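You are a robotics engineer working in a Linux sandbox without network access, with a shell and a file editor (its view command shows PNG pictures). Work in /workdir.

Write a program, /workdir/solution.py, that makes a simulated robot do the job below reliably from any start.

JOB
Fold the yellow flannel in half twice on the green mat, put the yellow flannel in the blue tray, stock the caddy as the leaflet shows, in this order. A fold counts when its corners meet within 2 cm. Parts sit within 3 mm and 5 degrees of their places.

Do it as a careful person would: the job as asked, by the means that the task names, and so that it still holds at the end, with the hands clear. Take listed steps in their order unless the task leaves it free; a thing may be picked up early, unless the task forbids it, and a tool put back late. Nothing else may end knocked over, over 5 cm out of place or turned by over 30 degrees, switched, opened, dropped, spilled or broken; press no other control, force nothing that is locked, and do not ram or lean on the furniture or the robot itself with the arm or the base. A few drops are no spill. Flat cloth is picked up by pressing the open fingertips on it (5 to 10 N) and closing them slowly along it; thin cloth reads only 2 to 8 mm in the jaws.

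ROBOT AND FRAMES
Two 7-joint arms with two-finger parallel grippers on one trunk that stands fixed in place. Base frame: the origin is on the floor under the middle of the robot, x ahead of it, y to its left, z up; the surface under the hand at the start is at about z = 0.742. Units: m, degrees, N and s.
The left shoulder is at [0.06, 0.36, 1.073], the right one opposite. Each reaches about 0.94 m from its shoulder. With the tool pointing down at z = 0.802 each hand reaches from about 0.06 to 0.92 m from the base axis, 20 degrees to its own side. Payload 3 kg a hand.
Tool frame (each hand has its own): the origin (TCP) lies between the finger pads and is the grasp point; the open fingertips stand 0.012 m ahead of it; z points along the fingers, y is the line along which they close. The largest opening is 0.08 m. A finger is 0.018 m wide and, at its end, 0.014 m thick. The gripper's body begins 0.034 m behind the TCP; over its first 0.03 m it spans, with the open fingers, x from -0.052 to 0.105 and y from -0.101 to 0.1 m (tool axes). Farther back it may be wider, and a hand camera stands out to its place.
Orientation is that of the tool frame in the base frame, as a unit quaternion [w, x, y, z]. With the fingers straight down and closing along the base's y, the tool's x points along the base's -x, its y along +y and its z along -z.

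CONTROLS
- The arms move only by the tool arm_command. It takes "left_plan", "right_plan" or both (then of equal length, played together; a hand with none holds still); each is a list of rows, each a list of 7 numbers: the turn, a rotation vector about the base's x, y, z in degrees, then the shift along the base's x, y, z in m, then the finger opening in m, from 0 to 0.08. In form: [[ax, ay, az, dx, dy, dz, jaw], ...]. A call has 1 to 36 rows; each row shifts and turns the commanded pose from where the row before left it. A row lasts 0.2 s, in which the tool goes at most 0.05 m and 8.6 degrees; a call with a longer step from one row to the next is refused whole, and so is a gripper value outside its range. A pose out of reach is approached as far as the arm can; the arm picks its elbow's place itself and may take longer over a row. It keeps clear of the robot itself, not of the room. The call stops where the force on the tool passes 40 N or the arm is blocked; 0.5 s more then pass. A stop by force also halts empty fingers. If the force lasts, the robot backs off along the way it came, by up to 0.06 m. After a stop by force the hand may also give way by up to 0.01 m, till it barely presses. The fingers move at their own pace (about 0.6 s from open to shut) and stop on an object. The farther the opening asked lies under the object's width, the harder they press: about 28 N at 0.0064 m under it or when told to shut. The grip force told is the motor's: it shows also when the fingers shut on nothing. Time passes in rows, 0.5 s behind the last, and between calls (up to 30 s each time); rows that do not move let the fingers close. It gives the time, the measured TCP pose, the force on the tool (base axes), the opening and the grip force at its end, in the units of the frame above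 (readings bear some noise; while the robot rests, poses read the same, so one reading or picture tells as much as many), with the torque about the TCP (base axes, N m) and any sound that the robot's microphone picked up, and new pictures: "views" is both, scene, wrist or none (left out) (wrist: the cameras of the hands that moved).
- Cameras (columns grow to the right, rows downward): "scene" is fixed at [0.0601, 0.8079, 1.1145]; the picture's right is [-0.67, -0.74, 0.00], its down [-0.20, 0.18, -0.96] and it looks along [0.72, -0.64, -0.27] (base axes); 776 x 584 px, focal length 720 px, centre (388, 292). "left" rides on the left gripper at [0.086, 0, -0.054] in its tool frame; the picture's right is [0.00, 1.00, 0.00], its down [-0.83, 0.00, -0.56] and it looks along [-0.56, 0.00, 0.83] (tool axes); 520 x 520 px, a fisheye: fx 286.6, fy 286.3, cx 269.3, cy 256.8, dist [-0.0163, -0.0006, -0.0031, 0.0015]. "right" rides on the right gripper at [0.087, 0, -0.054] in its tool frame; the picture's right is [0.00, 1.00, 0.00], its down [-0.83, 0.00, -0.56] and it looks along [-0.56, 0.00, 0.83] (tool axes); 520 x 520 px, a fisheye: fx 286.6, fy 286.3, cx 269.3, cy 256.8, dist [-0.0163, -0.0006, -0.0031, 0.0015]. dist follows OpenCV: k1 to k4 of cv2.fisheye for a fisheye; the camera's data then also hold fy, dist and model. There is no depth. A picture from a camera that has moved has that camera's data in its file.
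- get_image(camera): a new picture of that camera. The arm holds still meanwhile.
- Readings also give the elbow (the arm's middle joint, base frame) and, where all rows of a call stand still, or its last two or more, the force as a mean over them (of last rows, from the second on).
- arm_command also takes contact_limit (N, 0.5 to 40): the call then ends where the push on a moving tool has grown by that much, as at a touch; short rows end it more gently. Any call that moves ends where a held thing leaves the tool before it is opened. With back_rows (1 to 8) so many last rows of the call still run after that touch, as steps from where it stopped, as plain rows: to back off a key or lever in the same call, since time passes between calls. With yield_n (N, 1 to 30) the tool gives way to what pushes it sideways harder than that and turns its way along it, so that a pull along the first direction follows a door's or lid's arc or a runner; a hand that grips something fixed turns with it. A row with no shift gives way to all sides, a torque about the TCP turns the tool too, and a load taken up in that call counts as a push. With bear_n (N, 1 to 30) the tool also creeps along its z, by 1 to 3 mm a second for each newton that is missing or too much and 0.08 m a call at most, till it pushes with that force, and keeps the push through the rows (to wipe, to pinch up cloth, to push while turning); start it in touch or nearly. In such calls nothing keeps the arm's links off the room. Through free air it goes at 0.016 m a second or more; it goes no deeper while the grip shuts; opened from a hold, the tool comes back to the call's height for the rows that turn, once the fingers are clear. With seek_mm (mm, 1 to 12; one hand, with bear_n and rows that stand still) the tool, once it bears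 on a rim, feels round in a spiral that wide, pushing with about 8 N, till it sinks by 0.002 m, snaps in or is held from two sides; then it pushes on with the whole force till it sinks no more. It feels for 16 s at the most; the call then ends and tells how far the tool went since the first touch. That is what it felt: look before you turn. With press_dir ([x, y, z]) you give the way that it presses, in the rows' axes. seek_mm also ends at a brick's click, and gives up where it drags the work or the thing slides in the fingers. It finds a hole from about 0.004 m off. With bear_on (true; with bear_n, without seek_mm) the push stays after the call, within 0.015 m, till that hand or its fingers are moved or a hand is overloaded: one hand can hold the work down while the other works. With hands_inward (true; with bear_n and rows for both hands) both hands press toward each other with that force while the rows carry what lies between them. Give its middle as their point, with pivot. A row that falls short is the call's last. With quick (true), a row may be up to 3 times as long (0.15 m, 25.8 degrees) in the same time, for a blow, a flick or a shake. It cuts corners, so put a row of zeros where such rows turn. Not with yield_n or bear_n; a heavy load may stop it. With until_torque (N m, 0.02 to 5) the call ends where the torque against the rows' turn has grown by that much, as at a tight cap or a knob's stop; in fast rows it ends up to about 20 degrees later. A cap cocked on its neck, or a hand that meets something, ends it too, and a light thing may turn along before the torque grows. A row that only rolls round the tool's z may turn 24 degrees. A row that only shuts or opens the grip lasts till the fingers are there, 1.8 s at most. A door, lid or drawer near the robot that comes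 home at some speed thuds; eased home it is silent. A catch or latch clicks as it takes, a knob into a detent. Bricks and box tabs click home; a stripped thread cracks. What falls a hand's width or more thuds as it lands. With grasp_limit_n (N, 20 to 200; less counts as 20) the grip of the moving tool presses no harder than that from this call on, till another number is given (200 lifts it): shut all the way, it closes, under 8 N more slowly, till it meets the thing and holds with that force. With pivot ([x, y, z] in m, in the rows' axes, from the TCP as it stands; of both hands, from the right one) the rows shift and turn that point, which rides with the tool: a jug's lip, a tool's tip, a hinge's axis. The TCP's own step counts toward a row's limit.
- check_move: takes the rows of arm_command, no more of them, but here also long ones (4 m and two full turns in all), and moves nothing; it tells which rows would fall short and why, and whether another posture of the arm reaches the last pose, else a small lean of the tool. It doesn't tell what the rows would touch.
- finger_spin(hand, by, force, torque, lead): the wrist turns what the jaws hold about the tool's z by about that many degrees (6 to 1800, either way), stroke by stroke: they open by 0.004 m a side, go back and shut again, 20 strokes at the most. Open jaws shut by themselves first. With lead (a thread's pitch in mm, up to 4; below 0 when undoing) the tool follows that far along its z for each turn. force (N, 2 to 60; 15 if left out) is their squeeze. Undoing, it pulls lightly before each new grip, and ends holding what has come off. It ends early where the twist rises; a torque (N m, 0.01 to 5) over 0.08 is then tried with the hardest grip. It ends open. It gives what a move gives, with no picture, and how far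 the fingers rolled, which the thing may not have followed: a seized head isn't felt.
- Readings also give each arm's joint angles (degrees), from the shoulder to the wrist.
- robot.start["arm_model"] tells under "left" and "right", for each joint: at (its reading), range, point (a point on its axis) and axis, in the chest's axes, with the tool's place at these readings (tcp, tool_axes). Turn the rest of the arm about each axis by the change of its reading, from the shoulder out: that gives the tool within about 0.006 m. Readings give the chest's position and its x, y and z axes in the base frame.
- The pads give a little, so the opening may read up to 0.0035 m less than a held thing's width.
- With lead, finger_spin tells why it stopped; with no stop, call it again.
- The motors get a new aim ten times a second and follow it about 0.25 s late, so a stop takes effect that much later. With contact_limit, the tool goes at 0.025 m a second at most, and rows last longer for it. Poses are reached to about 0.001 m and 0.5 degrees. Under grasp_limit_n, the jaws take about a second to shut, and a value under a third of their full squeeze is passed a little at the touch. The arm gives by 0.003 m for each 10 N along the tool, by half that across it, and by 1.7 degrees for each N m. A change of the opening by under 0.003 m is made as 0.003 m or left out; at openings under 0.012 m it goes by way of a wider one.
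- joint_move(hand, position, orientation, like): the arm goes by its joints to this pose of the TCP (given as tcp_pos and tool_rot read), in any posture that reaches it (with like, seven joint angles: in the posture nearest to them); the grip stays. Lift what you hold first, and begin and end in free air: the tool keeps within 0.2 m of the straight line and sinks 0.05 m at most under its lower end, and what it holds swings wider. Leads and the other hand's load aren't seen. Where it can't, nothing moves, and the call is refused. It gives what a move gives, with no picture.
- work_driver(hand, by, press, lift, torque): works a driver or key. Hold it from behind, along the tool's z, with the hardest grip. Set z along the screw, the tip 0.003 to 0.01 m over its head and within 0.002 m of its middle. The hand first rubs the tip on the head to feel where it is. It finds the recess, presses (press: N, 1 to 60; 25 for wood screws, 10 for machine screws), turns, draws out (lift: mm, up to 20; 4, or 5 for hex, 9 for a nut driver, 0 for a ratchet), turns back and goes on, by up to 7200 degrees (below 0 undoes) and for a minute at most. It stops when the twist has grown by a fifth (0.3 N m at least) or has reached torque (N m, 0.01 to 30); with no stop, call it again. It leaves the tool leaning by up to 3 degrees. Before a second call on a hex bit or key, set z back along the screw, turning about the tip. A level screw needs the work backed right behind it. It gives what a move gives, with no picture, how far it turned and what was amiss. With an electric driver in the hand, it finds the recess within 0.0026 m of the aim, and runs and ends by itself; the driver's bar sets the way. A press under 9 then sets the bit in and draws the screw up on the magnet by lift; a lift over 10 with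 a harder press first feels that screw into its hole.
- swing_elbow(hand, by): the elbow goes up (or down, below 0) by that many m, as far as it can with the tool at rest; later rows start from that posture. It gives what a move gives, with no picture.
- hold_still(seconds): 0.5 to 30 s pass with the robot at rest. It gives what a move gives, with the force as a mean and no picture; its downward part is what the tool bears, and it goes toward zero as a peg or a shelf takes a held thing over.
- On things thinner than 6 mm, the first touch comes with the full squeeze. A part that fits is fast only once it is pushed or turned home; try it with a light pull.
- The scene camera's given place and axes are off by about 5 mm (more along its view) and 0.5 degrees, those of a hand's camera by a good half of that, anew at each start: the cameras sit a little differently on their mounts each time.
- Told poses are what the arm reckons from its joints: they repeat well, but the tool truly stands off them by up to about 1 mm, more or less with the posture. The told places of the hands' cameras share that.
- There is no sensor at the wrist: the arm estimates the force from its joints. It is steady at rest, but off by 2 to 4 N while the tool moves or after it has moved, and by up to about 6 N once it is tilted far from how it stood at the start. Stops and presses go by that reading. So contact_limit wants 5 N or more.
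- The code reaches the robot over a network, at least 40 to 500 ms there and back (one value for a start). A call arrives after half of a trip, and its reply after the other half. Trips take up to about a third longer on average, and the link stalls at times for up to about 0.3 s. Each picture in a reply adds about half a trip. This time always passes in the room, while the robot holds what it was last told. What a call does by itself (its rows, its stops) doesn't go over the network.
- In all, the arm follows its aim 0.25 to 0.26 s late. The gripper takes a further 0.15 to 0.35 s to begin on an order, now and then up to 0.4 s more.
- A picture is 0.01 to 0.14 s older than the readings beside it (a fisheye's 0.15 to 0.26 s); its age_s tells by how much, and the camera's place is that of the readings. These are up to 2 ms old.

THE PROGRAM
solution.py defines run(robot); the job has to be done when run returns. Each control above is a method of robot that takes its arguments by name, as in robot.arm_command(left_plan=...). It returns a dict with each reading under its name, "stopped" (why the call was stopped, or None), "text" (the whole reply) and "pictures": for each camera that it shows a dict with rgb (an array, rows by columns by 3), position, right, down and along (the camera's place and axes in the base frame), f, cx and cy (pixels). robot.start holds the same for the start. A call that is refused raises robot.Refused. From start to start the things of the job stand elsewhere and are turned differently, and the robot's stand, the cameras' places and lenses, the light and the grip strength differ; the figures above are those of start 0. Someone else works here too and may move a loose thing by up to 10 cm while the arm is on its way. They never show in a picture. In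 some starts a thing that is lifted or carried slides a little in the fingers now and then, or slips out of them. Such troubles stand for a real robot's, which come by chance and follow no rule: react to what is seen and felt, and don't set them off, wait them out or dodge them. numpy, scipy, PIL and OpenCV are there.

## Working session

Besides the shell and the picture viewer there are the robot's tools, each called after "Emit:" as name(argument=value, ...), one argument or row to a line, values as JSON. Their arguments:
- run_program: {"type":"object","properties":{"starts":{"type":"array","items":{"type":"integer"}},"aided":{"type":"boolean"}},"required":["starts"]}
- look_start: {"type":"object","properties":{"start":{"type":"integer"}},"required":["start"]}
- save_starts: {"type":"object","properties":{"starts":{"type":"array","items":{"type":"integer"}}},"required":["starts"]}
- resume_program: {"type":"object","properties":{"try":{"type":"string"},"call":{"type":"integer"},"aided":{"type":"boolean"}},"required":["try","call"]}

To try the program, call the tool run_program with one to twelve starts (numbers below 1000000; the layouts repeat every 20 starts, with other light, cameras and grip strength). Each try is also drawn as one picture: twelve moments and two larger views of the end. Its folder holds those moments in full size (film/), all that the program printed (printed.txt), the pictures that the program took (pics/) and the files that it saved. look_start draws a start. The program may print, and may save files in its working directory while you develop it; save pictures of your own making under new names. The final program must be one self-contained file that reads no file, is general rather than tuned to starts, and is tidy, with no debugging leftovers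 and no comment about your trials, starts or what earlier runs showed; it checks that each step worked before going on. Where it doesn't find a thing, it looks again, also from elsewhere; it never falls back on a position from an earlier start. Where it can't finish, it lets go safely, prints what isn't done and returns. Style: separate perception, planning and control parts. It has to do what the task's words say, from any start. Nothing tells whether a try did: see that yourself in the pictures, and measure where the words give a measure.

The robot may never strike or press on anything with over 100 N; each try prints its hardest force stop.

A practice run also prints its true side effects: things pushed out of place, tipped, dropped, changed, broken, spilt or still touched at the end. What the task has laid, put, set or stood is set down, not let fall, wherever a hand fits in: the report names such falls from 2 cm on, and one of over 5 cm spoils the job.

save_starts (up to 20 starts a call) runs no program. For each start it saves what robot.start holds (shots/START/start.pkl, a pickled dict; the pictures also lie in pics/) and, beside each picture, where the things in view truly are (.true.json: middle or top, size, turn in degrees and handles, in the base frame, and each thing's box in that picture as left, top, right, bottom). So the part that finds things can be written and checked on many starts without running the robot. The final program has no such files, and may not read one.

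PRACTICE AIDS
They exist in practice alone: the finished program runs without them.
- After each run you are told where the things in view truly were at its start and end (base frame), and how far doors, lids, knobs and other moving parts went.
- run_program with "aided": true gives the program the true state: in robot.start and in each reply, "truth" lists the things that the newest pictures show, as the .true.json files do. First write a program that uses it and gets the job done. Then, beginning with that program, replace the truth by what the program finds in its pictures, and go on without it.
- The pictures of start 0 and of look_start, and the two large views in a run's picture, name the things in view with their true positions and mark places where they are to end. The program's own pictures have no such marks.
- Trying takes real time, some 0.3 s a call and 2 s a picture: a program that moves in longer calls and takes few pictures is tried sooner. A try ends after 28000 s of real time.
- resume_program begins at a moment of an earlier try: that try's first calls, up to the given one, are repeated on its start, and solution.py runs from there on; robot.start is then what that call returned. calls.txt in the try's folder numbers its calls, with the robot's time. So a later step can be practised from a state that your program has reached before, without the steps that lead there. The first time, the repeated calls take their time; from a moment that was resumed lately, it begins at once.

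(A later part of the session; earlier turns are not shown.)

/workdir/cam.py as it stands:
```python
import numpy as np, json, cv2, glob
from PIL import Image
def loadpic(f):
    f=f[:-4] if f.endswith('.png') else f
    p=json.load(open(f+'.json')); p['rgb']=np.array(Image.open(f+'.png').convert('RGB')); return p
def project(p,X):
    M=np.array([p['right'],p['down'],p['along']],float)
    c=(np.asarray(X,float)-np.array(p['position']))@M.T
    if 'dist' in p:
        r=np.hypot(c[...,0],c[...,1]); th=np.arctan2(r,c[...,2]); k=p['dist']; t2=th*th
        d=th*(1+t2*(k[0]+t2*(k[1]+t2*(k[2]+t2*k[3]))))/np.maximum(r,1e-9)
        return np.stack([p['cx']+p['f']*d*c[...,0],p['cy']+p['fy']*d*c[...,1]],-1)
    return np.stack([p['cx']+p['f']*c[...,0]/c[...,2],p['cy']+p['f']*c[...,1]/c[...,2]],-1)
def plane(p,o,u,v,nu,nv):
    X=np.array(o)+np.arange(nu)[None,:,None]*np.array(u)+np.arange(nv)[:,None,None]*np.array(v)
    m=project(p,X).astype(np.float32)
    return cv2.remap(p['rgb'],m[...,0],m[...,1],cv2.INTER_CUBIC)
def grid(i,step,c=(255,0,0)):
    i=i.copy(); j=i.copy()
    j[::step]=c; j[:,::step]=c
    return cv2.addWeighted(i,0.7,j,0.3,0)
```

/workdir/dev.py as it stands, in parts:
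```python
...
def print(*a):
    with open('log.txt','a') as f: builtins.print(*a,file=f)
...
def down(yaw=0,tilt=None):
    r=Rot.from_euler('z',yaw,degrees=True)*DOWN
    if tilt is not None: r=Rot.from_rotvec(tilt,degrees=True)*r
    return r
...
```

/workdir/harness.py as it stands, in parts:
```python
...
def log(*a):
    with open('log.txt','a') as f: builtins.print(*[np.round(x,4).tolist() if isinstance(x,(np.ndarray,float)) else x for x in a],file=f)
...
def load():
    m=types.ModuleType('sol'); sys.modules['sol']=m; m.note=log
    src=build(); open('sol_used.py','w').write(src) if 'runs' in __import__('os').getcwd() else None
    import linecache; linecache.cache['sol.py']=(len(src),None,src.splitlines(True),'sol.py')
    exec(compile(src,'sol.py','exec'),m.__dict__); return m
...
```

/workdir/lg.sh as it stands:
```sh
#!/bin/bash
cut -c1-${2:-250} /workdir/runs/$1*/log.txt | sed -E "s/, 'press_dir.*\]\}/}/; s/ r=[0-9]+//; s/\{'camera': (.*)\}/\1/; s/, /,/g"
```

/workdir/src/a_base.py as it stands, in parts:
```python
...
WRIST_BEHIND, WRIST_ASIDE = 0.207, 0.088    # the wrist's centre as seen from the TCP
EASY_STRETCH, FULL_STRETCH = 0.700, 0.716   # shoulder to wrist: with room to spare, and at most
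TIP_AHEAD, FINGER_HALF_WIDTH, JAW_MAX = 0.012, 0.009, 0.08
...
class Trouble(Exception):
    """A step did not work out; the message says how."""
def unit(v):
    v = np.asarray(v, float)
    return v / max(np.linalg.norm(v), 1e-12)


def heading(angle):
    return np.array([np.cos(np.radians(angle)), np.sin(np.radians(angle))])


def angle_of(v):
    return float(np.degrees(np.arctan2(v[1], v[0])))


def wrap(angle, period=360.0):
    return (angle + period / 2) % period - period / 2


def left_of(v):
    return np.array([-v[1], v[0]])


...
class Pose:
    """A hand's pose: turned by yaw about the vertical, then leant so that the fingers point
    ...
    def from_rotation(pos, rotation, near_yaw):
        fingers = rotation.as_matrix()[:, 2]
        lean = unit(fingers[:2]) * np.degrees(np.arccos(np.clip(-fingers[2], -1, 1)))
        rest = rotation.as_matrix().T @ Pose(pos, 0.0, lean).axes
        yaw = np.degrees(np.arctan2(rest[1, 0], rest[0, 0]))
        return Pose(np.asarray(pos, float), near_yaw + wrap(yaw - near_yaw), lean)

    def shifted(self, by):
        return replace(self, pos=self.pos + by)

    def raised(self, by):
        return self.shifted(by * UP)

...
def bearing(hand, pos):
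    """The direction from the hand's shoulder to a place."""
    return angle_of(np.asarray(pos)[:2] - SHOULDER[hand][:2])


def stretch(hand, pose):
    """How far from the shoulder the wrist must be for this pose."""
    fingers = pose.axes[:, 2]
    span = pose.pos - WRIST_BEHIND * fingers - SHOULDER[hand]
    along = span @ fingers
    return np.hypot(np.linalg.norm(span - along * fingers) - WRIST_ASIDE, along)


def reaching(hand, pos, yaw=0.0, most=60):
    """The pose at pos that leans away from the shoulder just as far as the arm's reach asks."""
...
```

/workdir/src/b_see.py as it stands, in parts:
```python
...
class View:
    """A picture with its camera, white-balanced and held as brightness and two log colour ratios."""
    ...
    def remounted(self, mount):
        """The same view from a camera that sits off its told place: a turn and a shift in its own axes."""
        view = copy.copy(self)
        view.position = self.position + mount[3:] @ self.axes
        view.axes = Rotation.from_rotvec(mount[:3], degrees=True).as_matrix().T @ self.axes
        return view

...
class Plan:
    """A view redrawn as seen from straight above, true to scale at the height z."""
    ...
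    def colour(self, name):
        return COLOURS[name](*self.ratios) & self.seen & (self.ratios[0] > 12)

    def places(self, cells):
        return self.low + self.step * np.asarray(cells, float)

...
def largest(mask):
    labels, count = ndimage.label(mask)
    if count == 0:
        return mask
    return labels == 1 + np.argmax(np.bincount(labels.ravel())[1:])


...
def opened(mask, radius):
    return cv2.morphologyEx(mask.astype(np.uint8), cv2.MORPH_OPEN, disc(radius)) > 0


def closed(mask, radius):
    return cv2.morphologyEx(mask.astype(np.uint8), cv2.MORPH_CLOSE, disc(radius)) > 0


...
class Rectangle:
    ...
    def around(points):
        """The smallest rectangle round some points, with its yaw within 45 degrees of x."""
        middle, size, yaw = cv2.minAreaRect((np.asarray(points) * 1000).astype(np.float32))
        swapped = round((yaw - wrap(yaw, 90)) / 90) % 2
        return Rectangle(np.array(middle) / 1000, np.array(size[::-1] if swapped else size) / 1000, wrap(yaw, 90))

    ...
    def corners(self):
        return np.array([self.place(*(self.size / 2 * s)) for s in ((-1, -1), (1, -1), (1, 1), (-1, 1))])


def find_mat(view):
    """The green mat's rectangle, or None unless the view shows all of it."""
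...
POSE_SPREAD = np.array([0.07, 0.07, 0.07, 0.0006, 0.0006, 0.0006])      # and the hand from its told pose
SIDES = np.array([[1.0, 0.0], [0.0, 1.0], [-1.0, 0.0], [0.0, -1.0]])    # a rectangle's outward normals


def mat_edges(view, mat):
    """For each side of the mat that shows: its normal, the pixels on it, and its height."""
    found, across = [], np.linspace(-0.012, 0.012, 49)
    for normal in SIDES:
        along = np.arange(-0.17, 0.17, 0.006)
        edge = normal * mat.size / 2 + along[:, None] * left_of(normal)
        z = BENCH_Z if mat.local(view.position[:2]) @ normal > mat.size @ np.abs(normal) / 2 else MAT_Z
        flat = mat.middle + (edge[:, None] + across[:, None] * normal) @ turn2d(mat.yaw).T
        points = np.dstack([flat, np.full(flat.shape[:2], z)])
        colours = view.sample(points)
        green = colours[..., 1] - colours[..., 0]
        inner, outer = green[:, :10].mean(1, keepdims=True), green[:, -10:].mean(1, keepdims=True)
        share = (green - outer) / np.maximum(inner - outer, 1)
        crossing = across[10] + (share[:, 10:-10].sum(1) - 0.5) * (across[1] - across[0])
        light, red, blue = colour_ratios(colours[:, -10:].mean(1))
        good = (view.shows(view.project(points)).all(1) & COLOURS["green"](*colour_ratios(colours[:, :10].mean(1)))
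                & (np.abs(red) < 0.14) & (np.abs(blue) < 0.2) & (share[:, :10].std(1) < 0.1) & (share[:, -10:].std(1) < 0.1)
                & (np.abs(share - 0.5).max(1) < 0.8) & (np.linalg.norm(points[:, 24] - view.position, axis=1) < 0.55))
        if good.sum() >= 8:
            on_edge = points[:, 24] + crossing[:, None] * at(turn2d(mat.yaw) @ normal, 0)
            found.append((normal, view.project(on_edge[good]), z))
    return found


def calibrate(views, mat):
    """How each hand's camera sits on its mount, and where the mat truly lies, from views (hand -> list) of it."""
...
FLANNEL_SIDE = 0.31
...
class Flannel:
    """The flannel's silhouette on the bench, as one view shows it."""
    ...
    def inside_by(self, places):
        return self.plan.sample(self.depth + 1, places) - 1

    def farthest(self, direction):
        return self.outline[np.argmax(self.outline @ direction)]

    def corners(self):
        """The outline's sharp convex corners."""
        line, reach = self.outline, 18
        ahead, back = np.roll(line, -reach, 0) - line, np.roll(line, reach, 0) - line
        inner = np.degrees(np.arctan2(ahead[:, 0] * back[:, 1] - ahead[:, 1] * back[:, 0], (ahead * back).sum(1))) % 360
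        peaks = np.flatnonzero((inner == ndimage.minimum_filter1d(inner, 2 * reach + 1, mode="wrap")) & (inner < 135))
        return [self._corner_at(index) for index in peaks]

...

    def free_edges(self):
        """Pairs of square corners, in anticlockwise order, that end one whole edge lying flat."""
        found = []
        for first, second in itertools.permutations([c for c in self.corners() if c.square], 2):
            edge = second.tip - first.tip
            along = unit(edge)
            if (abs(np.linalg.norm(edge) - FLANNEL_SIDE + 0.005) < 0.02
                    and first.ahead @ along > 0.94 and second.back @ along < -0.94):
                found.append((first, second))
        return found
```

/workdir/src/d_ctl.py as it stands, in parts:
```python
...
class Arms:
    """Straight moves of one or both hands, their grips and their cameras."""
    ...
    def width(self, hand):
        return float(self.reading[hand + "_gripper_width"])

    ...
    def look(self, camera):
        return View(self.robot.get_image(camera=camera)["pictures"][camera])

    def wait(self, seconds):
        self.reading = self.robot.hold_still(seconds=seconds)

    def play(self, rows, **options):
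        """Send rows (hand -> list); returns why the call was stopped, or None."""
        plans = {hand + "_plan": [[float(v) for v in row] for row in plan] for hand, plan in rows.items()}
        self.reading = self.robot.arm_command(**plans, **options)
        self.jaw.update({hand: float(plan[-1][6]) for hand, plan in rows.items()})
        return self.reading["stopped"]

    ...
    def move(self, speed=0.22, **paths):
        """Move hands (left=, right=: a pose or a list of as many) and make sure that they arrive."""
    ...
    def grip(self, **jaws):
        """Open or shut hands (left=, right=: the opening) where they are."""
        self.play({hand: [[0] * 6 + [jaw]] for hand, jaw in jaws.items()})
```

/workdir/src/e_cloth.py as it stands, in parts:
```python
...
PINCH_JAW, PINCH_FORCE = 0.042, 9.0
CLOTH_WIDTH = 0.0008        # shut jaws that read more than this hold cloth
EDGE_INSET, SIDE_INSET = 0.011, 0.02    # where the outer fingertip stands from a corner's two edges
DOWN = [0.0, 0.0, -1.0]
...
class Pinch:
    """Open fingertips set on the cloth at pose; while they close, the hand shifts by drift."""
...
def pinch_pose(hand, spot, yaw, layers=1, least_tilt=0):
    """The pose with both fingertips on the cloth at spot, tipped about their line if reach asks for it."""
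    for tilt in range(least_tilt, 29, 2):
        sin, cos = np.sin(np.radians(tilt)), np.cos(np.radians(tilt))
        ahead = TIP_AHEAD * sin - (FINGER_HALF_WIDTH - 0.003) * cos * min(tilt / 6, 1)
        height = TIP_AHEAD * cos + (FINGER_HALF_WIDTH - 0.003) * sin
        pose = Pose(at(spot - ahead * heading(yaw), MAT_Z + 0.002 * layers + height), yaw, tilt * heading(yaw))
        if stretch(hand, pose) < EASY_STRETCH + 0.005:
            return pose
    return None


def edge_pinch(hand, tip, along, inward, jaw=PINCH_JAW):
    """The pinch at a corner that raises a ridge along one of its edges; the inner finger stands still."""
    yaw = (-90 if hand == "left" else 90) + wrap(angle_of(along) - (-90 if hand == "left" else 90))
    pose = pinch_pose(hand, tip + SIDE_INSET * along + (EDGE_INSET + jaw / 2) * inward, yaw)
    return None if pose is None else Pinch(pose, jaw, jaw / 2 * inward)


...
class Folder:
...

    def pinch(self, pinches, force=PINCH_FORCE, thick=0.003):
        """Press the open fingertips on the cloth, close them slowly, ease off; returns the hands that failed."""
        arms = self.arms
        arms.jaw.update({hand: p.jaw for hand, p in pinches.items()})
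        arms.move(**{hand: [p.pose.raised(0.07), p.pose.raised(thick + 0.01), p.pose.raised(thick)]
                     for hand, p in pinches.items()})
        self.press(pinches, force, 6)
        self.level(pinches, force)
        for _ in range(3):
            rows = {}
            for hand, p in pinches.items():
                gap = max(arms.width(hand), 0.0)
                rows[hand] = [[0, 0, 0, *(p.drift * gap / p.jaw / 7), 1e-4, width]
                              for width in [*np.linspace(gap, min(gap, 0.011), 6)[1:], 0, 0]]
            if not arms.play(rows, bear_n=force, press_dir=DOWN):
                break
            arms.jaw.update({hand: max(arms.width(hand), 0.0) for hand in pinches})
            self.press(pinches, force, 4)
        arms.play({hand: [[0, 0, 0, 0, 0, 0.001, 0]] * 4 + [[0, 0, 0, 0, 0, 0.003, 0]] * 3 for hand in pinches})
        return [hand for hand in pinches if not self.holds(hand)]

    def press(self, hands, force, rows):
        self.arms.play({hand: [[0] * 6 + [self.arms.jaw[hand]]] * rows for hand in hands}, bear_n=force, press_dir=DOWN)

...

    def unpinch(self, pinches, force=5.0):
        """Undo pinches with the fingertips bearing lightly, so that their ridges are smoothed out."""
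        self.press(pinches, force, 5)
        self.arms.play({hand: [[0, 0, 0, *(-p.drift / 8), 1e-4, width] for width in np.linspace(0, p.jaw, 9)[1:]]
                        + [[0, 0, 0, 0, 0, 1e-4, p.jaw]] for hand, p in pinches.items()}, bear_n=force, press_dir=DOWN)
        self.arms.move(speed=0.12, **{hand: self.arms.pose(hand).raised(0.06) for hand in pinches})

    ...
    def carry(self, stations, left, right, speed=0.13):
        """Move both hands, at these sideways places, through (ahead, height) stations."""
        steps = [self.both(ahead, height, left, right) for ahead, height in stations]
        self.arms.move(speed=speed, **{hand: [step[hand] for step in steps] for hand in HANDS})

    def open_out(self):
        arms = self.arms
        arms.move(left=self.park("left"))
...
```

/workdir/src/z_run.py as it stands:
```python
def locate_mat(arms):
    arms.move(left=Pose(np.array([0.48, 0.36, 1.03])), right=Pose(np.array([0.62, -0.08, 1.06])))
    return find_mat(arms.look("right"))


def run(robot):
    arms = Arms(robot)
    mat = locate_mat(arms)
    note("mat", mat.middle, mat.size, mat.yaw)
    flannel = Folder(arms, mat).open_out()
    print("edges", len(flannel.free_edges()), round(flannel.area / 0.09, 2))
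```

```bash
cd /workdir; python - <<'E'
s=open('src/d_ctl.py').read()
s=s.replace('''for hand in HANDS}

    def pose''','''for hand in HANDS}
        self.mounts = {hand: np.zeros(6) for hand in HANDS}

    def pose''')
s=s.replace('''        return View(self.robot.get_image(camera=camera)["pictures"][camera])
''','''        """A picture taken once the arm has settled."""
        self.wait(0.5)
        view = View(self.robot.get_image(camera=camera)["pictures"][camera])
        return view.remounted(self.mounts.get(camera, np.zeros(6)))
''')
open('src/d_ctl.py','w').write(s)
s=open('src/b_see.py').read()
s=s.replace('''SIDES = np.array''','''TRAY_SIDE, TRAY_TOP = 0.225, BENCH_Z + 0.03
SIDES = np.array''')
s=s.replace('''def mat_edges(''','''def find_tray(view):
    """The blue tray's rim, or None unless the view shows about all of it."""
    plan = Plan(view, (0.35, -0.95), (1.2, 0.4), TRAY_TOP, 0.002)
    patch = largest(closed(opened(plan.colour("blue"), 2), 5))
    if patch.sum() * plan.step ** 2 < 0.008:
        return None
    tray = Rectangle.around(plan.places(np.argwhere(patch)))
    return tray if np.all(np.abs(tray.size - TRAY_SIDE) < 0.05) else None


def mat_edges(''')
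a=s.index('    def free_edges(self):')
s=s[:a]+'''    def outer_corner(self, direction):
        """The square corner that stands out farthest in this direction, or None."""
        direction = unit(direction)
        found = [c for c in self.corners() if c.square and c.inward @ direction < -0.5
                 and (self.farthest(direction) - c.tip) @ direction < 0.025]
        return max(found, key=lambda c: c.tip @ direction, default=None)

    def reach(self, start, direction, half_width=0.008):
        """How far the silhouette extends from start in a direction, within a narrow band."""
        offsets = self.outline - start
        band = np.abs(offsets @ left_of(direction)) < half_width
        return float((offsets[band] @ direction).max()) if band.any() else 0.0

    def spread_sheet(self):
        """The flannel's square if it lies open from its near edge to well past its middle, else None."""
        left, right = self.outer_corner([-1, 1]), self.outer_corner([-1, -1])
        if left is None or right is None:
            return None
        side, across = np.linalg.norm(left.tip - right.tip), unit(left.tip - right.tip)
        sheet = Rectangle((left.tip + right.tip) / 2 - FLANNEL_SIDE / 2 * left_of(across), np.array([FLANNEL_SIDE, side]),
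                          angle_of(across) - 90)
        depths, asides = np.arange(0.0, 0.225, 0.01) - FLANNEL_SIDE / 2, np.linspace(-side / 2, side / 2, 25)
        rim = ([sheet.place(depth, way * side / 2) for depth in depths for way in (-1, 1)]
               + [sheet.place(depths[0], aside) for aside in asides])
        gaps = self.inside_by(np.array(rim))
        note("sheet", side, sheet.yaw, gaps.min(), gaps.max(), left.tip, right.tip)
        if abs(side - FLANNEL_SIDE) < 0.01 and abs(sheet.yaw) < 15 and gaps.min() > -0.011 and gaps.max() < 0.008:
            return sheet
        return None

    def box(self):
        return Rectangle.around(self.outline)

'''
open('src/b_see.py','w').write(s)

s=open('src/e_cloth.py').read()
a=s.index('def edge_pinch(')
head=s[:a]
pinch=s[s.index('    def pinch(self'):s.index('    def unpinch(')]
s=head+'''INWARD_YAW = {"left": -90.0, "right": 90.0}     # fingers closing along x, cameras on the outside
SKEW, OFFSET, SEQUENTIAL = 0.0, 0.0, False


def edge_pinch(hand, tip, along, inward, jaw=PINCH_JAW):
    """The pinch at a corner that raises a ridge along one of its edges; the inner finger stands still."""
    yaw = INWARD_YAW[hand] + wrap(angle_of(along) - INWARD_YAW[hand])
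    pose = pinch_pose(hand, tip + SIDE_INSET * along + (EDGE_INSET + jaw / 2) * inward, yaw)
    return None if pose is None else Pinch(pose, jaw, jaw / 2 * inward)


def scoop(hand, edge, yaw, inward, layers, jaw=PINCH_JAW, least_tilt=0):
    """The pinch that takes all layers at an edge: the outer finger stands beside them and pushes them up."""
    inward = left_of(heading(yaw)) * np.sign(left_of(heading(yaw)) @ inward)
    pose = pinch_pose(hand, edge + (jaw / 2 - 0.004) * inward, yaw, 1, least_tilt)
    if pose is None:
        raise Trouble(f"the flannel's edge is out of the {hand} hand's reach")
    return Pinch(replace(pose, lean=pose.lean + layers * inward), jaw, jaw / 2 * inward)


def nearest_pinch(hand, flannel, target, yaws, jaw=PINCH_JAW, margin=0.008):
    """The pinch nearest to target that has both fingertips on the cloth; earlier yaws are preferred."""
    offsets = 0.002 * np.moveaxis(np.mgrid[-35:36, -35:36], 0, -1).reshape(-1, 2)
    spots, best = target + offsets, None
    for rank, yaw in enumerate(yaws):
        span = (jaw / 2 + 0.004) * left_of(heading(yaw))
        room = np.min([flannel.inside_by(spots + share * span) for share in (-1, 0, 1)], axis=0)
        cost = np.linalg.norm(offsets, axis=1) + 10 * np.maximum(margin - room, 0) + 0.001 * rank
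        index = np.argmin(cost)
        pose = pinch_pose(hand, spots[index], yaw)
        if pose is not None and (best is None or cost[index] < best[0]):
            best = cost[index], pose
    if best is None:
        raise Trouble(f"the flannel is out of the {hand} hand's reach")
    return Pinch(best[1], jaw)


def corner_pinch(hand, flannel, direction, yaws, jaw=PINCH_JAW):
    """A pinch at the corner that stands out in this direction, and whether that corner lies clean."""
    corner = flannel.outer_corner(direction)
    if corner is not None:
        along, inward = (corner.ahead, corner.back) if hand == "left" else (corner.back, corner.ahead)
        pinch = edge_pinch(hand, corner.tip, along, inward, jaw)
        if pinch is not None and abs(pinch.pose.yaw - INWARD_YAW[hand]) < 70:
            return pinch, True
    return nearest_pinch(hand, flannel, flannel.farthest(unit(direction)), yaws, jaw), False


def yaws_about(yaw, spread=45):
    return [yaw + turn for turn in sorted(range(-spread, spread + 1, 15), key=abs)]


def crease_pinches(flannel, sheet):
    """Pinches at both ends of the open sheet's middle line."""
    pinches = {}
    for hand, way in (("left", 1), ("right", -1)):
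        outward, start = way * heading(sheet.yaw + 90), sheet.place(OFFSET + way * SKEW, 0)
        spot = start + (flannel.reach(start, outward) - SIDE_INSET) * outward
        pose = pinch_pose(hand, spot, INWARD_YAW[hand] + sheet.yaw)
        if pose is None:
            raise Trouble(f"the flannel's middle is out of the {hand} hand's reach")
        pinches[hand] = Pinch(pose, 0.05)
    return pinches


def end_scoops(flannel, strip):
    """Scoops at the right end of the once folded strip: the left hand at its corners, the right at its crease."""
    ahead, inward = heading(strip.yaw), heading(strip.yaw + 90)
    start = strip.place(0, 0.03 - strip.size[1] / 2)
    scoops = {}
    for hand, way, inset, yaw, tilt in (("left", -1, 0.02, -12, 0 if SEQUENTIAL else 24), ("right", 1, 0.013, 180, 14)):
        inside = start + way * (flannel.reach(start, way * ahead) - inset) * ahead
        edge = inside - flannel.reach(inside, -inward, 0.011) * inward
        scoops[hand] = scoop(hand, edge, strip.yaw + yaw, inward, 2, least_tilt=tilt)
    return scoops


# ======================================================================================
# Control: the flannel
# ======================================================================================

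class Folder:
    """Opens the flannel out, folds it and lays it in the tray.

    Cloth that is let down on the mat tucks its corners under. So whatever is laid first hangs
    before the bench and is then drawn over the bench's edge. Places are given as ahead of
    the mat's near edge, aside of the lane along which the flannel is laid, and height.
    """

    def __init__(self, arms, mat):
        self.arms, self.mat = arms, mat
        self.near = mat.middle[0] - mat.size[0] / 2
        self.lane = mat.middle[1] - 0.035

    def spot(self, ahead, aside, height):
        return np.array([self.near + ahead, self.lane + aside, MAT_Z + height])

    def hover(self, hand, ahead, aside, height, yaw=0.0):
        return reaching(hand, self.spot(ahead, aside, height), yaw)

    def park(self, hand):
        return self.hover(hand, -0.03, 0.36 if hand == "left" else -0.36, 0.26)

    def see(self, hand):
        return Flannel(self.arms.look(hand), self.mat.middle)

    def survey(self, ahead=0.11, aside=0.0, height=0.26):
        """Take both empty hands away and look at the flannel from above."""
        arms = self.arms
        arms.jaw.update(dict.fromkeys(HANDS, JAW_MAX))
        clear = {hand: arms.pose(hand).raised(max(MAT_Z + 0.14 - arms.pose(hand).pos[2], 0)) for hand in HANDS}
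        arms.move(left=[clear["left"], self.park("left")], right=[clear["right"], self.hover("right", ahead, aside, height)])
        return self.see("right")

    def holds(self, hand):
        return self.arms.jaw[hand] == 0 and self.arms.width(hand) > CLOTH_WIDTH

'''+pinch+'''    def must_pinch(self, pinches, thick=0.003):
        if self.pinch(pinches, thick=thick):
            raise Trouble("a pinch came up empty")

    def let_go(self, *hands, rise=0.06):
        self.arms.grip(**dict.fromkeys(hands, 0.05))
        self.arms.move(speed=0.15, **{hand: self.arms.pose(hand).raised(rise) for hand in hands})

    def take(self, hand, lookout, choose, thick=0.003):
        """Look from lookout and make the pinch that choose(flannel, jaw) plans; tries again after a miss."""
        for attempt in range(4):
            self.arms.jaw[hand] = JAW_MAX
            self.arms.move(**{hand: lookout})
            if not self.pinch({hand: choose(self.see(hand), PINCH_JAW + 0.006 * attempt)}, thick=thick):
                return
            self.let_go(hand)
        raise Trouble(f"the {hand} hand gets no hold of the flannel")

    def span(self):
        return float(np.linalg.norm(self.arms.pose("left").pos - self.arms.pose("right").pos))

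    def carry(self, stations, span, aside=0.0, yaws=INWARD_YAW, speed=0.15):
        """Move both hands, span apart, through (ahead, height) stations."""
        self.arms.move(speed=speed, **{hand: [self.hover(hand, ahead, aside + way * span / 2, height, yaws[hand])
                                              for ahead, height in stations]
                                       for hand, way in (("left", 1), ("right", -1))})

    def hang_and_lay(self, span, aside=0.0, yaws=INWARD_YAW):
        """Let the flannel hang from both hands and draw it out flat on the mat."""
        self.carry([(0.05, 0.2), (-0.05, 0.3)], span, aside, yaws, 0.2)
        self.carry([(-0.05, 0.21), (0.1, 0.19), (0.225, 0.115), (0.255, 0.055)], span, aside, yaws)

    def lay_from_heap(self):
        """Find two neighbouring corners of a heap, as the lowest points of the hanging cloth, and lay it out by them."""
        arms = self.arms
        self.take("right", self.hover("right", 0.11, 0, 0.26), thick=0.01, choose=lambda flannel, jaw: nearest_pinch(
            "right", flannel, flannel.farthest(unit([-0.3, -1])), yaws_about(15), jaw))
        yaw = bearing("right", self.spot(0.13, 0, 0))
        arms.move(right=[arms.pose("right").raised(0.1), self.hover("right", 0.13, 0.11, 0.47, yaw)])
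        arms.move(speed=0.17, right=[self.hover("right", 0.13, aside, height, yaw)
                                     for aside, height in ((-0.07, 0.29), (-0.25, 0.13), (-0.30, 0.12))])
        self.take("left", self.hover("left", 0.17, 0.05, 0.22), thick=0.005, choose=lambda flannel, jaw: nearest_pinch(
            "left", flannel, flannel.farthest([0, 1]), yaws_about(-30, 30), jaw))
        span = self.span()
        note("diagonal", span)
        self.hang_and_lay(span, 0.15 - span / 2, dict(left=-30.0, right=0.0))
        self.let_go("right")
        self.take("right", self.hover("right", 0.07, -0.07, 0.22),
                  lambda flannel, jaw: corner_pinch("right", flannel, [-1, -0.1], yaws_about(45, 30), jaw)[0])
        note("side", self.span())
        self.hang_and_lay(np.clip(self.span() - 0.015, 0.2, 0.26))
        self.let_go(*HANDS)

    def lay_again(self, flannel):
        """Take the two near corners of a roughly open flannel and lay it out anew by them."""
        plans = {hand: corner_pinch(hand, flannel, [-1, way], yaws_about(INWARD_YAW[hand], 30))
                 for hand, way in (("left", 0.8), ("right", -0.8))}
        pinches = {hand: pinch for hand, (pinch, _) in plans.items()}
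        if pinches["left"].pose.pos[1] - pinches["right"].pose.pos[1] < 0.14:
            raise Trouble("the flannel shows no two near corners")
        self.must_pinch(pinches)
        clean = all(clean for _, clean in plans.values())
        note("pair", clean, self.span())
        self.hang_and_lay(FLANNEL_SIDE - 2 * SIDE_INSET - 0.005 if clean else min(self.span() + 0.02, 0.25))
        self.let_go(*HANDS)

    def open_out(self):
        """Lay the flannel out until it lies open; returns it with its square."""
        passes = 0
        for _ in range(7):
            flannel = self.survey()
            sheet = flannel.spread_sheet()
            note("open", flannel.area / FLANNEL_SIDE ** 2)
            if sheet is not None:
                return flannel, sheet
            try:
                if flannel.area > 0.48 * FLANNEL_SIDE ** 2 and passes < 3:
                    passes += 1
                    self.lay_again(flannel)
                else:
                    passes = 0
                    self.lay_from_heap()
            except Trouble as trouble:
                note("trouble", trouble)
                self.put_down()
        raise Trouble("the flannel does not come open")

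    def put_down(self):
        """Bring whatever the hands still hold back over the mat and let go of it."""
        arms = self.arms
        for hand in HANDS:
            if arms.jaw[hand] == 0 and not self.holds(hand):
                self.let_go(hand)
        holding = [hand for hand in HANDS if self.holds(hand)]
        if holding:
            shift = self.spot(0.2, 0.0, 0.0) - np.mean([arms.pose(hand).pos for hand in holding], axis=0)
            paths = {}
            for hand in holding:
                pose = arms.pose(hand)
                place = pose.pos[:2] + shift[:2]
                paths[hand] = [reaching(hand, at(place, MAT_Z + height), pose.yaw) for height in (0.2, 0.07)]
            arms.move(speed=0.15, **paths)
            self.let_go(*holding)

    def fold_first(self, flannel, sheet):
        """Lift the sheet by its middle line, so that both halves hang together, and lay them down."""
        arms = self.arms
        self.must_pinch(crease_pinches(flannel, sheet))
        span = self.span() - 0.002
        right_end = SHOULDER["left"][1] - np.sqrt(0.81 ** 2 - (self.near + 0.035 - SHOULDER["left"][0]) ** 2) - 0.017
        aside = np.clip(right_end + FLANNEL_SIDE / 2 - self.lane, 0.0, 0.085)
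        self.carry([(0.14, 0.1), (0.05, 0.19), (-0.04, 0.19)], span, 0.0)
        self.carry([(-0.04, 0.115)], span, aside)
        self.carry([(0.07, 0.09), (0.15, 0.03), (0.16, 0.02)], span, aside, speed=0.12)
        arms.grip(**dict.fromkeys(HANDS, 0.02))
        arms.move(speed=0.1, **{hand: [arms.pose(hand).shifted([0.035, 0, 0]), arms.pose(hand).shifted([0.04, 0, 0.05])]
                                for hand in HANDS})
        return aside

    def fold_second(self, flannel):
        """Take the strip by its right end, lay it out from the bench's edge and bring that end back onto the other."""
        arms = self.arms
        strip = flannel.box()
        note("strip", strip.middle, strip.size, strip.yaw)
        scoops = end_scoops(flannel, strip)
        note("tilts", [round(np.linalg.norm(s.pose.lean)) for s in scoops.values()])
        near, far = scoops["left"], scoops["right"]
        if SEQUENTIAL:
            arms.move(right=far.pose.shifted([0.0, -0.16, 0.2]), left=near.pose.shifted([-0.03, 0.25, 0.15]))
            self.must_pinch({"left": near}, 0.006)
            pose = arms.pose("left")
            arms.move(speed=0.1, left=replace(pose.raised(0.004), lean=26 * heading(pose.yaw)))
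            self.must_pinch({"right": far}, 0.006)
        else:
            arms.move(right=far.pose.raised(0.14), left=near.pose.shifted([-0.03, 0.3, 0.15]))
            self.must_pinch(scoops, 0.006)
        span = self.span() + 0.003
        middle = (arms.pose("left").pos + arms.pose("right").pos) / 2 - self.spot(0, 0, 0)
        aside = self.mat.middle[1] + np.clip(-self.mat.middle[1], -0.08, 0.0) - self.lane

        def hold(ahead, aside, height, turned=1.0, lean_in=10.0):
            """Both hands on the strip's end, turned by this share of a quarter turn."""
            angle = (1 - turned) * strip.yaw - 90 * turned
            line, centre = heading(angle), self.spot(ahead, aside, height)
            for forward in range(0, 50, 2):
                poses = {"left": Pose(centre - at(line * span / 2, 0), angle - 12 * (1 - turned),
                                      (25 + (lean_in - 25) * turned) * line + [forward * turned, 0]),
                         "right": Pose(centre + at(line * span / 2, 0), angle + 180,
                                       -(14 + (lean_in - 14) * turned) * line + [forward * turned, 0])}
                if all(stretch(hand, pose) < EASY_STRETCH + 0.006 for hand, pose in poses.items()) or turned < 1:
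                    break
            return poses

        def go(*stations, speed=0.13):
            steps = [hold(*station) for station in stations]
            arms.move(speed=speed, **{hand: [step[hand] for step in steps] for hand in HANDS})

        go((middle[0], middle[1] + 0.025, 0.055, 0.0), speed=0.07)
        arms.look("left")
        go((middle[0], middle[1] + 0.06, 0.12, 0.06), (0.08, (middle[1] + aside) / 2 + 0.05, 0.24, 0.25),
           (0.04, aside, 0.33, 0.55), (-0.05, aside, 0.33), speed=0.18)
        go((-0.05, aside, 0.24), (0.03, aside, 0.22), (0.13, aside, 0.18), (0.205, aside, 0.165), (0.21, aside, 0.11),
           (0.125, aside, 0.115))
        view = arms.look("left")
        plan = Plan(view, self.spot(-0.04, aside - 0.06, 0)[:2], self.spot(0.08, aside + 0.06, 0)[:2], MAT_Z + 0.003)
        free = plan.low[0] + plan.step * np.median(np.argmax(plan.colour("warm") & (plan.ratios[0] > 60), axis=0)) - self.near
        note("free end", free + self.near)
        free = np.clip(free, -0.01, 0.05) - 0.005
        go((free + 0.09, aside, 0.11), (free + 0.04, aside, 0.07), (free, aside, 0.035), (free, aside, 0.022, 1.0, 8.0), speed=0.1)
        arms.look("left")
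        self.press(HANDS, 4, 5)
        arms.play({hand: [[0, 0, 0, PINCH_JAW / 16, 0, 1e-4, width] for width in np.linspace(0, PINCH_JAW, 9)[1:]]
                   + [[0, 0, 0, 0, 0, 1e-4, PINCH_JAW]] for hand in HANDS}, bear_n=4, press_dir=DOWN)
        arms.move(speed=0.1, **{hand: arms.pose(hand).raised(0.05) for hand in HANDS})
        return aside

    def lay_in_tray(self, flannel, tray):
        """Scoop up the folded flannel's closed right side and draw it over the rim into the tray."""
        arms = self.arms
        square = flannel.box()
        note("square", square.middle, square.size, square.yaw)
        inward = heading(square.yaw + 90)
        edge = square.middle - flannel.reach(square.middle, -inward, 0.011) * inward
        self.must_pinch({"right": scoop("right", edge, square.yaw, inward, 4, 0.04)}, 0.008)
        arms.look("right")
        start, rim = arms.pose("right").pos[:2], tray.place(-0.012, TRAY_SIDE / 2)
        end = tray.place(-0.012, -0.075)
        arms.move(speed=0.11, right=[Pose(at(start - 0.02 * inward, MAT_Z + 0.04), square.yaw),
                                     Pose(at(rim + [0, 0.04], MAT_Z + 0.055), tray.yaw), Pose(at(rim - [0, 0.04], MAT_Z + 0.058), tray.yaw),
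                                     Pose(at(end, MAT_Z + 0.045), tray.yaw), Pose(at(end, MAT_Z + 0.024), tray.yaw)])
        arms.look("right")
        arms.play({"right": [[0, 0, 0, *(0.003 * heading(tray.yaw + 90)), 0, width] for width in np.linspace(0, 0.03, 6)[1:]]})
        arms.move(speed=0.1, right=arms.pose("right").raised(0.06))

'''
open('src/e_cloth.py','w').write(s)
open('src/z_run.py','w').write('''
def locate_mat(arms):
    """Find the mat and, by looking at it from several sides, how the hands' cameras sit."""
    arms.move(left=Pose(np.array([0.48, 0.36, 1.03])), right=Pose(np.array([0.62, -0.08, 1.06])))
    views = {"right": [arms.look("right")], "left": []}
    mat = find_mat(views["right"][0])
    x, y = mat.middle
    for hand, place, yaw in (("right", (x - 0.05, y - 0.06, 0.92), 80), ("right", (x - 0.14, y - 0.12, 0.86), 0),
                             ("left", (0.62, y + 0.08, 1.05), 0), ("left", (x - 0.05, y + 0.10, 0.92), -90),
                             ("left", (x - 0.14, y + 0.12, 0.88), 0)):
        aside = {"right": Pose(np.array([0.55, y - 0.32, 0.98]))} if hand == "left" else {}
        arms.move(**{hand: reaching(hand, place, yaw)}, **aside)
        views[hand].append(arms.look(hand))
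    arms.mounts, mat = calibrate(views, mat)
    return mat, find_tray(views["right"][0])


def run(robot):
    arms = Arms(robot)
    mat, tray = locate_mat(arms)
    note("mat", mat.middle, mat.yaw, tray.middle, tray.size)
    folder = Folder(arms, mat)
    aside = folder.fold_first(*folder.open_out())
    note("STAGE first")
    aside = folder.fold_second(folder.survey(0.1, aside, 0.2))
    note("STAGE second")
    flannel = folder.survey(0.08, aside, 0.16)
    arms.move(right=Pose(at(tray.middle + [0.02, 0], MAT_Z + 0.2)))
    tray = find_tray(arms.look("right"))
    note("tray", tray.middle, tray.size, tray.yaw)
    folder.lay_in_tray(flannel, tray)
    note("STAGE tray")
    arms.jaw["right"] = JAW_MAX
    arms.move(right=Pose(at(tray.middle, MAT_Z + 0.16)))
    Flannel(arms.look("right"), tray.middle)
''')
E
cat > solution.py <<'E'
import sys; sys.path.insert(0,'/workdir')
import harness, numpy as np, os, re
from harness import log
def f(m,p):
    k=int(re.search(r'start(\d+)',os.getcwd()).group(1))
    order=[16,1,2,4,6,9,10,11,13,17,18,19].index(k%20)
    m.SKEW=[-0.0015,0.001,0.003][order%3]; m.SEQUENTIAL=order%2==1
    log('variant',m.SKEW,m.SEQUENTIAL)
    m.run(p)
def run(robot): harness.run(robot,f)
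E
python -c "
import harness; m=harness.load()
from cam import loadpic
import glob
for d in sorted(glob.glob('runs/047_*')):
    t=m.find_tray(m.View(loadpic(d+'/c003_right.png'))); print(d[-7:],None if t is None else (t.middle.round(3),t.size.round(3)))
"; grep -n "def play" -B2 -A8 src/d_ctl.py | head -5
```

```text
_start0 (array([ 0.72 , -0.358]), array([0.224, 0.228]))
start11 (array([ 0.724, -0.358]), array([0.224, 0.228]))
start12 (array([ 0.725, -0.263]), array([0.23, 0.23]))
start13 (array([ 0.727, -0.306]), array([0.23 , 0.232]))
start14 (array([ 0.726, -0.455]), array([0.228, 0.238]))
start17 (array([ 0.776, -0.357]), array([0.228, 0.23 ]))
start18 (array([ 0.726, -0.308]), array([0.224, 0.224]))
_start3 (array([ 0.72 , -0.542]), array([0.224, 0.24 ]))
_start5 (array([ 0.725, -0.447]), array([0.226, 0.234]))
_start7 (array([ 0.775, -0.453]), array([0.23 , 0.238]))
_start8 (array([ 0.727, -0.406]), array([0.226, 0.232]))
_start9 (array([ 0.723, -0.451]), array([0.226, 0.234]))
38-        self.reading = self.robot.hold_still(seconds=seconds)
39-
40:    def play(self, rows, **options):
41-        """Send rows (hand -> list); returns why the call was stopped, or None."""
42-        plans = {hand + "_plan": [[float(v) for v in row] for row in plan] for hand, plan in rows.items()}
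```

```bash
cd /workdir; sed -i '/f.free_edges()/d' harness.py; cat > mock.py <<'E'
"""A kinematic stand-in for the robot, to catch coding errors: pictures come from a list of files."""
import pickle,numpy as np
from scipy.spatial.transform import Rotation as R
from cam import loadpic
class Mock:
    class Refused(Exception): pass
    def __init__(s,m,pics,start=16):
        s.m=m; s.start=pickle.load(open(f'/workdir/shots/{start}/start.pkl','rb')); s.r=dict(s.start); s.pics=list(pics); s.t=0; s.worst=0
        s.yaw={h:0.0 for h in m.HANDS}
    def hold_still(s,seconds): s.t+=seconds; return dict(s.r)
    def get_image(s,camera):
        p=s.pics.pop(0) if len(s.pics)>1 else s.pics[0]; return {'pictures':{camera:loadpic(p)}}
    def arm_command(s,**k):
        m=s.m
        for h in m.HANDS:
            rows=k.get(h+'_plan')
            if rows is None: continue
            assert 1<=len(rows)<=36
            for r in rows:
                assert np.linalg.norm(r[:3])<=8.6 and np.linalg.norm(r[3:6])<=0.05 and 0<=r[6]<=0.08,r
                w,x,y,z=s.r[h+'_tool_rot']; q=R.from_rotvec(r[:3],degrees=True)*R.from_quat([x,y,z,w]); x,y,z,w=q.as_quat()
                s.r[h+'_tool_rot']=[w,x,y,z]; s.r[h+'_tcp_pos']=np.array(s.r[h+'_tcp_pos'])+r[3:6]; s.r[h+'_gripper_width']=max(r[6],0.003)
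                P=m.Pose.from_rotation(s.r[h+'_tcp_pos'],q,s.yaw[h]); s.yaw[h]=P.yaw
                j=list(s.r[h+'_joint angles']); j[6]=(P.yaw-m.bearing(h,P.pos))*(1 if h=='left' else -1); s.r[h+'_joint angles']=j
                st=m.stretch(h,P); rel=P.yaw-m.bearing(h,P.pos)
                if st>0.712 or not(-209<rel*(1 if h=='left' else -1)<119): print('  LIMIT',h,P.pos.round(3),round(P.yaw),P.lean.round(),round(st,3))
            n=len(rows)
        s.t+=0.2*n+0.7; s.r['stopped']=None; return dict(s.r)
E
ls runs/015*/c*.png runs/045*/c*.png | tr '\n' ' '; ./lg.sh 015 120 | grep look
```

```text
runs/015_start16/c004_right.png runs/015_start16/c012_scene.png runs/015_start16/c014_scene.png runs/015_start16/c018_right.png runs/015_start16/c024_right.png runs/015_start16/c026_scene.png runs/015_start16/c028_scene.png runs/015_start16/c032_right.png runs/045_start16/c002_left.png runs/045_start16/c004_left.png runs/045_start16/c005_scene.png runs/045_start16/c008_left.png runs/045_start16/c011_right.png [4] see>look t= 'right'  [[0.609,0.03,0.743],[0.593,-0.285,0.743],[0.8,-0.292,0.745],[0.822,0.
[12] look t= 'scene'  [[0.541,0.019,0.781],[0.545,-0.282,0.781],[0.551,-0.297,0.776],[0.551,-0
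[14] look t= 'scene'  [[0.591,0.02,0.743],[0.589,-0.293,0.743],[0.591,-0.302,0.743],[0.59,0.01
[18] see>look t= 'right'  [[0.591,0.02,0.743],[0.589,-0.293,0.743],[0.591,-0.302,0.743],[0.59,
[24] look t= 'right'  [[0.593,-0.007,0.746],[0.591,-0.266,0.744],[0.591,-0.302,0.743],[0.59,0.
[26] look t= 'scene'  [[0.573,-0.21,0.785],[0.599,-0.201,0.79],[0.718,-0.185,0.743],[0.683,-0.
[28] look t= 'scene'  [[0.614,-0.232,0.743],[0.611,-0.215,0.747],[0.667,-0.115,0.743],[0.64,-0
[32] see>look t= 'right'  [[0.614,-0.233,0.743],[0.611,-0.215,0.747],[0.667,-0.115,0.743],[0.64
```

```bash
cd /workdir; cat > t_mock.py <<'E'
import harness,numpy as np,mock,dataclasses
m=harness.load(); np.set_printoptions(precision=3,suppress=True); m.note=lambda *a:print('  ',*a)
r='runs/015_start16/'
for seq in(0,1):
    m.SEQUENTIAL=seq
    R=mock.Mock(m,[r+'c004_right.png',r+'c018_right.png','runs/045_start16/c002_left.png','runs/045_start16/c004_left.png','runs/045_start16/c004_left.png','runs/045_start16/c011_right.png'])
    A=m.Arms(R); F=m.Folder(A,m.Rectangle(np.array([0.758,-0.12]),np.array([0.41,0.42]),0))
    fl=F.survey(); sh=fl.spread_sheet(); print(sh)
    sh=sh or m.Rectangle(np.array([0.75,-0.13]),np.array([0.31,0.31]),-3)
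    if not seq: F.lay_again(fl); print(R.t)
    F.fold_first(fl,sh); print(R.t); F.fold_second(F.survey()); print(R.t); F.lay_in_tray(F.survey(),m.Rectangle(np.array([0.728,-0.46]),np.array([0.225,0.225]),0)); print(R.t)
R.pics=['runs/009_start16/c005_right.png','runs/009_start16/c015_left.png',r+'c004_right.png']; F.lay_from_heap(); print(R.t); F.arms.jaw['left']=0; F.put_down()
E
python t_mock.py
```

```text
   sheet 0.31671129953827215 -3.023053976421025 -0.004045427 0.0048948526 [0.609 0.028] [ 0.592 -0.289]
Rectangle(middle=array([ 0.755, -0.139]), size=array([0.31 , 0.317]), yaw=-3.023053976421025)
   share left 0.0
   share right 0.0
   pair True 0.27412546238112545
20.8
   share left 0.0
   share right 0.0
38.9
   strip [ 0.669 -0.14 ] [0.167 0.325] -0.06887054443359375Traceback (most recent call last):
  File "/workdir/t_mock.py", line 11, in <module>
    F.fold_first(fl,sh); print(R.t); F.fold_second(F.survey()); print(R.t); F.lay_in_tray(F.survey(),m.Rectangle(np.array([0.728,-0.46]),np.array([0.225,0.225]),0)); print(R.t)
                                     ~~~~~~~~~~~~~^^^^^^^^^^^^
  File "sol.py", line 880, in fold_second
    scoops = end_scoops(flannel, strip)
  File "sol.py", line 674, in end_scoops
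    scoops[hand] = scoop(hand, edge, strip.yaw + yaw, inward, 2, least_tilt=tilt)
                   ~~~~~^^^^^^^^^^^^^^^^^^^^^^^^^^^^^^^^^^^^^^^^^^^^^^^^^^^^^^^^^
  File "sol.py", line 617, in scoop
    raise Trouble(f"the flannel's edge is out of the {hand} hand's reach")
sol.Trouble: the flannel's edge is out of the left hand's reach
```

```bash
cd /workdir; python - <<'E'
s=open('src/e_cloth.py').read()
s=s.replace('''        if stretch(hand, pose) < EASY_STRETCH + 0.005:
            return pose
    return None''','''        if stretch(hand, pose) < EASY_STRETCH + 0.004:
            break
    return pose if stretch(hand, pose) < FULL_STRETCH else None''')
open('src/e_cloth.py','w').write(s)
s=open('src/a_base.py').read()
s=s.replace('0.700, 0.716','0.700, 0.713')
open('src/a_base.py','w').write(s)
E
python t_mock.py
```

```text
   sheet 0.31671129953827215 -3.023053976421025 -0.004045427 0.0048948526 [0.609 0.028] [ 0.592 -0.289]
Rectangle(middle=array([ 0.755, -0.139]), size=array([0.31 , 0.317]), yaw=-3.023053976421025)
   share left 0.0
   share right 0.0
   pair True 0.27412546238112545
20.8
   share left 0.0
   share right 0.0
38.9
   strip [ 0.669 -0.14 ] [0.167 0.325] -0.06887054443359375
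   tilts [28, 14]
  LIMIT left [ 0.612 -0.285  0.763] -12 [28. -4.] 0.712
  LIMIT left [ 0.612 -0.285  0.763] -12 [28. -4.] 0.712
  LIMIT left [ 0.612 -0.285  0.763] -12 [28. -4.] 0.712
  LIMIT left [ 0.612 -0.285  0.763] -12 [28. -4.] 0.712
  LIMIT left [ 0.612 -0.285  0.763] -12 [28. -4.] 0.712
  LIMIT left [ 0.612 -0.285  0.763] -12 [28. -4.] 0.712
  LIMIT left [ 0.612 -0.285  0.763] -12 [28. -4.] 0.712
   share left 0.0
   share right 0.0
   free end 0.5760000000000001
77.6
   square [ 0.655 -0.072] [0.17 0.17] 0.3733098804950714
   share right 0.0
99.29999999999998
   sheet 0.31671129953827215 -3.023053976421025 -0.004045427 0.0048948526 [0.609 0.028] [ 0.592 -0.289]
Rectangle(middle=array([ 0.755, -0.139]), size=array([0.31 , 0.317]), yaw=-3.023053976421025)
   share left 0.0
   share right 0.0
22.099999999999998
   strip [ 0.669 -0.14 ] [0.167 0.325] -0.06887054443359375
   tilts [28, 14]
  LIMIT left [ 0.612 -0.285  0.763] -12 [28. -4.] 0.712
  LIMIT left [ 0.612 -0.285  0.763] -12 [28. -4.] 0.712
  LIMIT left [ 0.612 -0.285  0.763] -12 [28. -4.] 0.712
  LIMIT left [ 0.612 -0.285  0.763] -12 [28. -4.] 0.712
  LIMIT left [ 0.612 -0.285  0.763] -12 [28. -4.] 0.712
  LIMIT left [ 0.612 -0.285  0.763] -12 [28. -4.] 0.712
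  LIMIT left [ 0.612 -0.285  0.763] -12 [28. -4.] 0.712
   share left 0.0
   share right 0.0
   free end 0.5760000000000001
69.89999999999999
   square [ 0.655 -0.072] [0.17 0.17] 0.3733098804950714
   share right 0.0
91.59999999999998
   share right 0.0
   share left 0.0
   diagonal 0.33672789454255303
   share right 0.0
   side 0.30920795995127287
152.99999999999997
```

```bash
cd /workdir; sed -i 's/abs(side - FLANNEL_SIDE) < 0.01 and/abs(side - FLANNEL_SIDE - 0.002) < 0.012 and/' src/b_see.py
```

```text
(no output)
```

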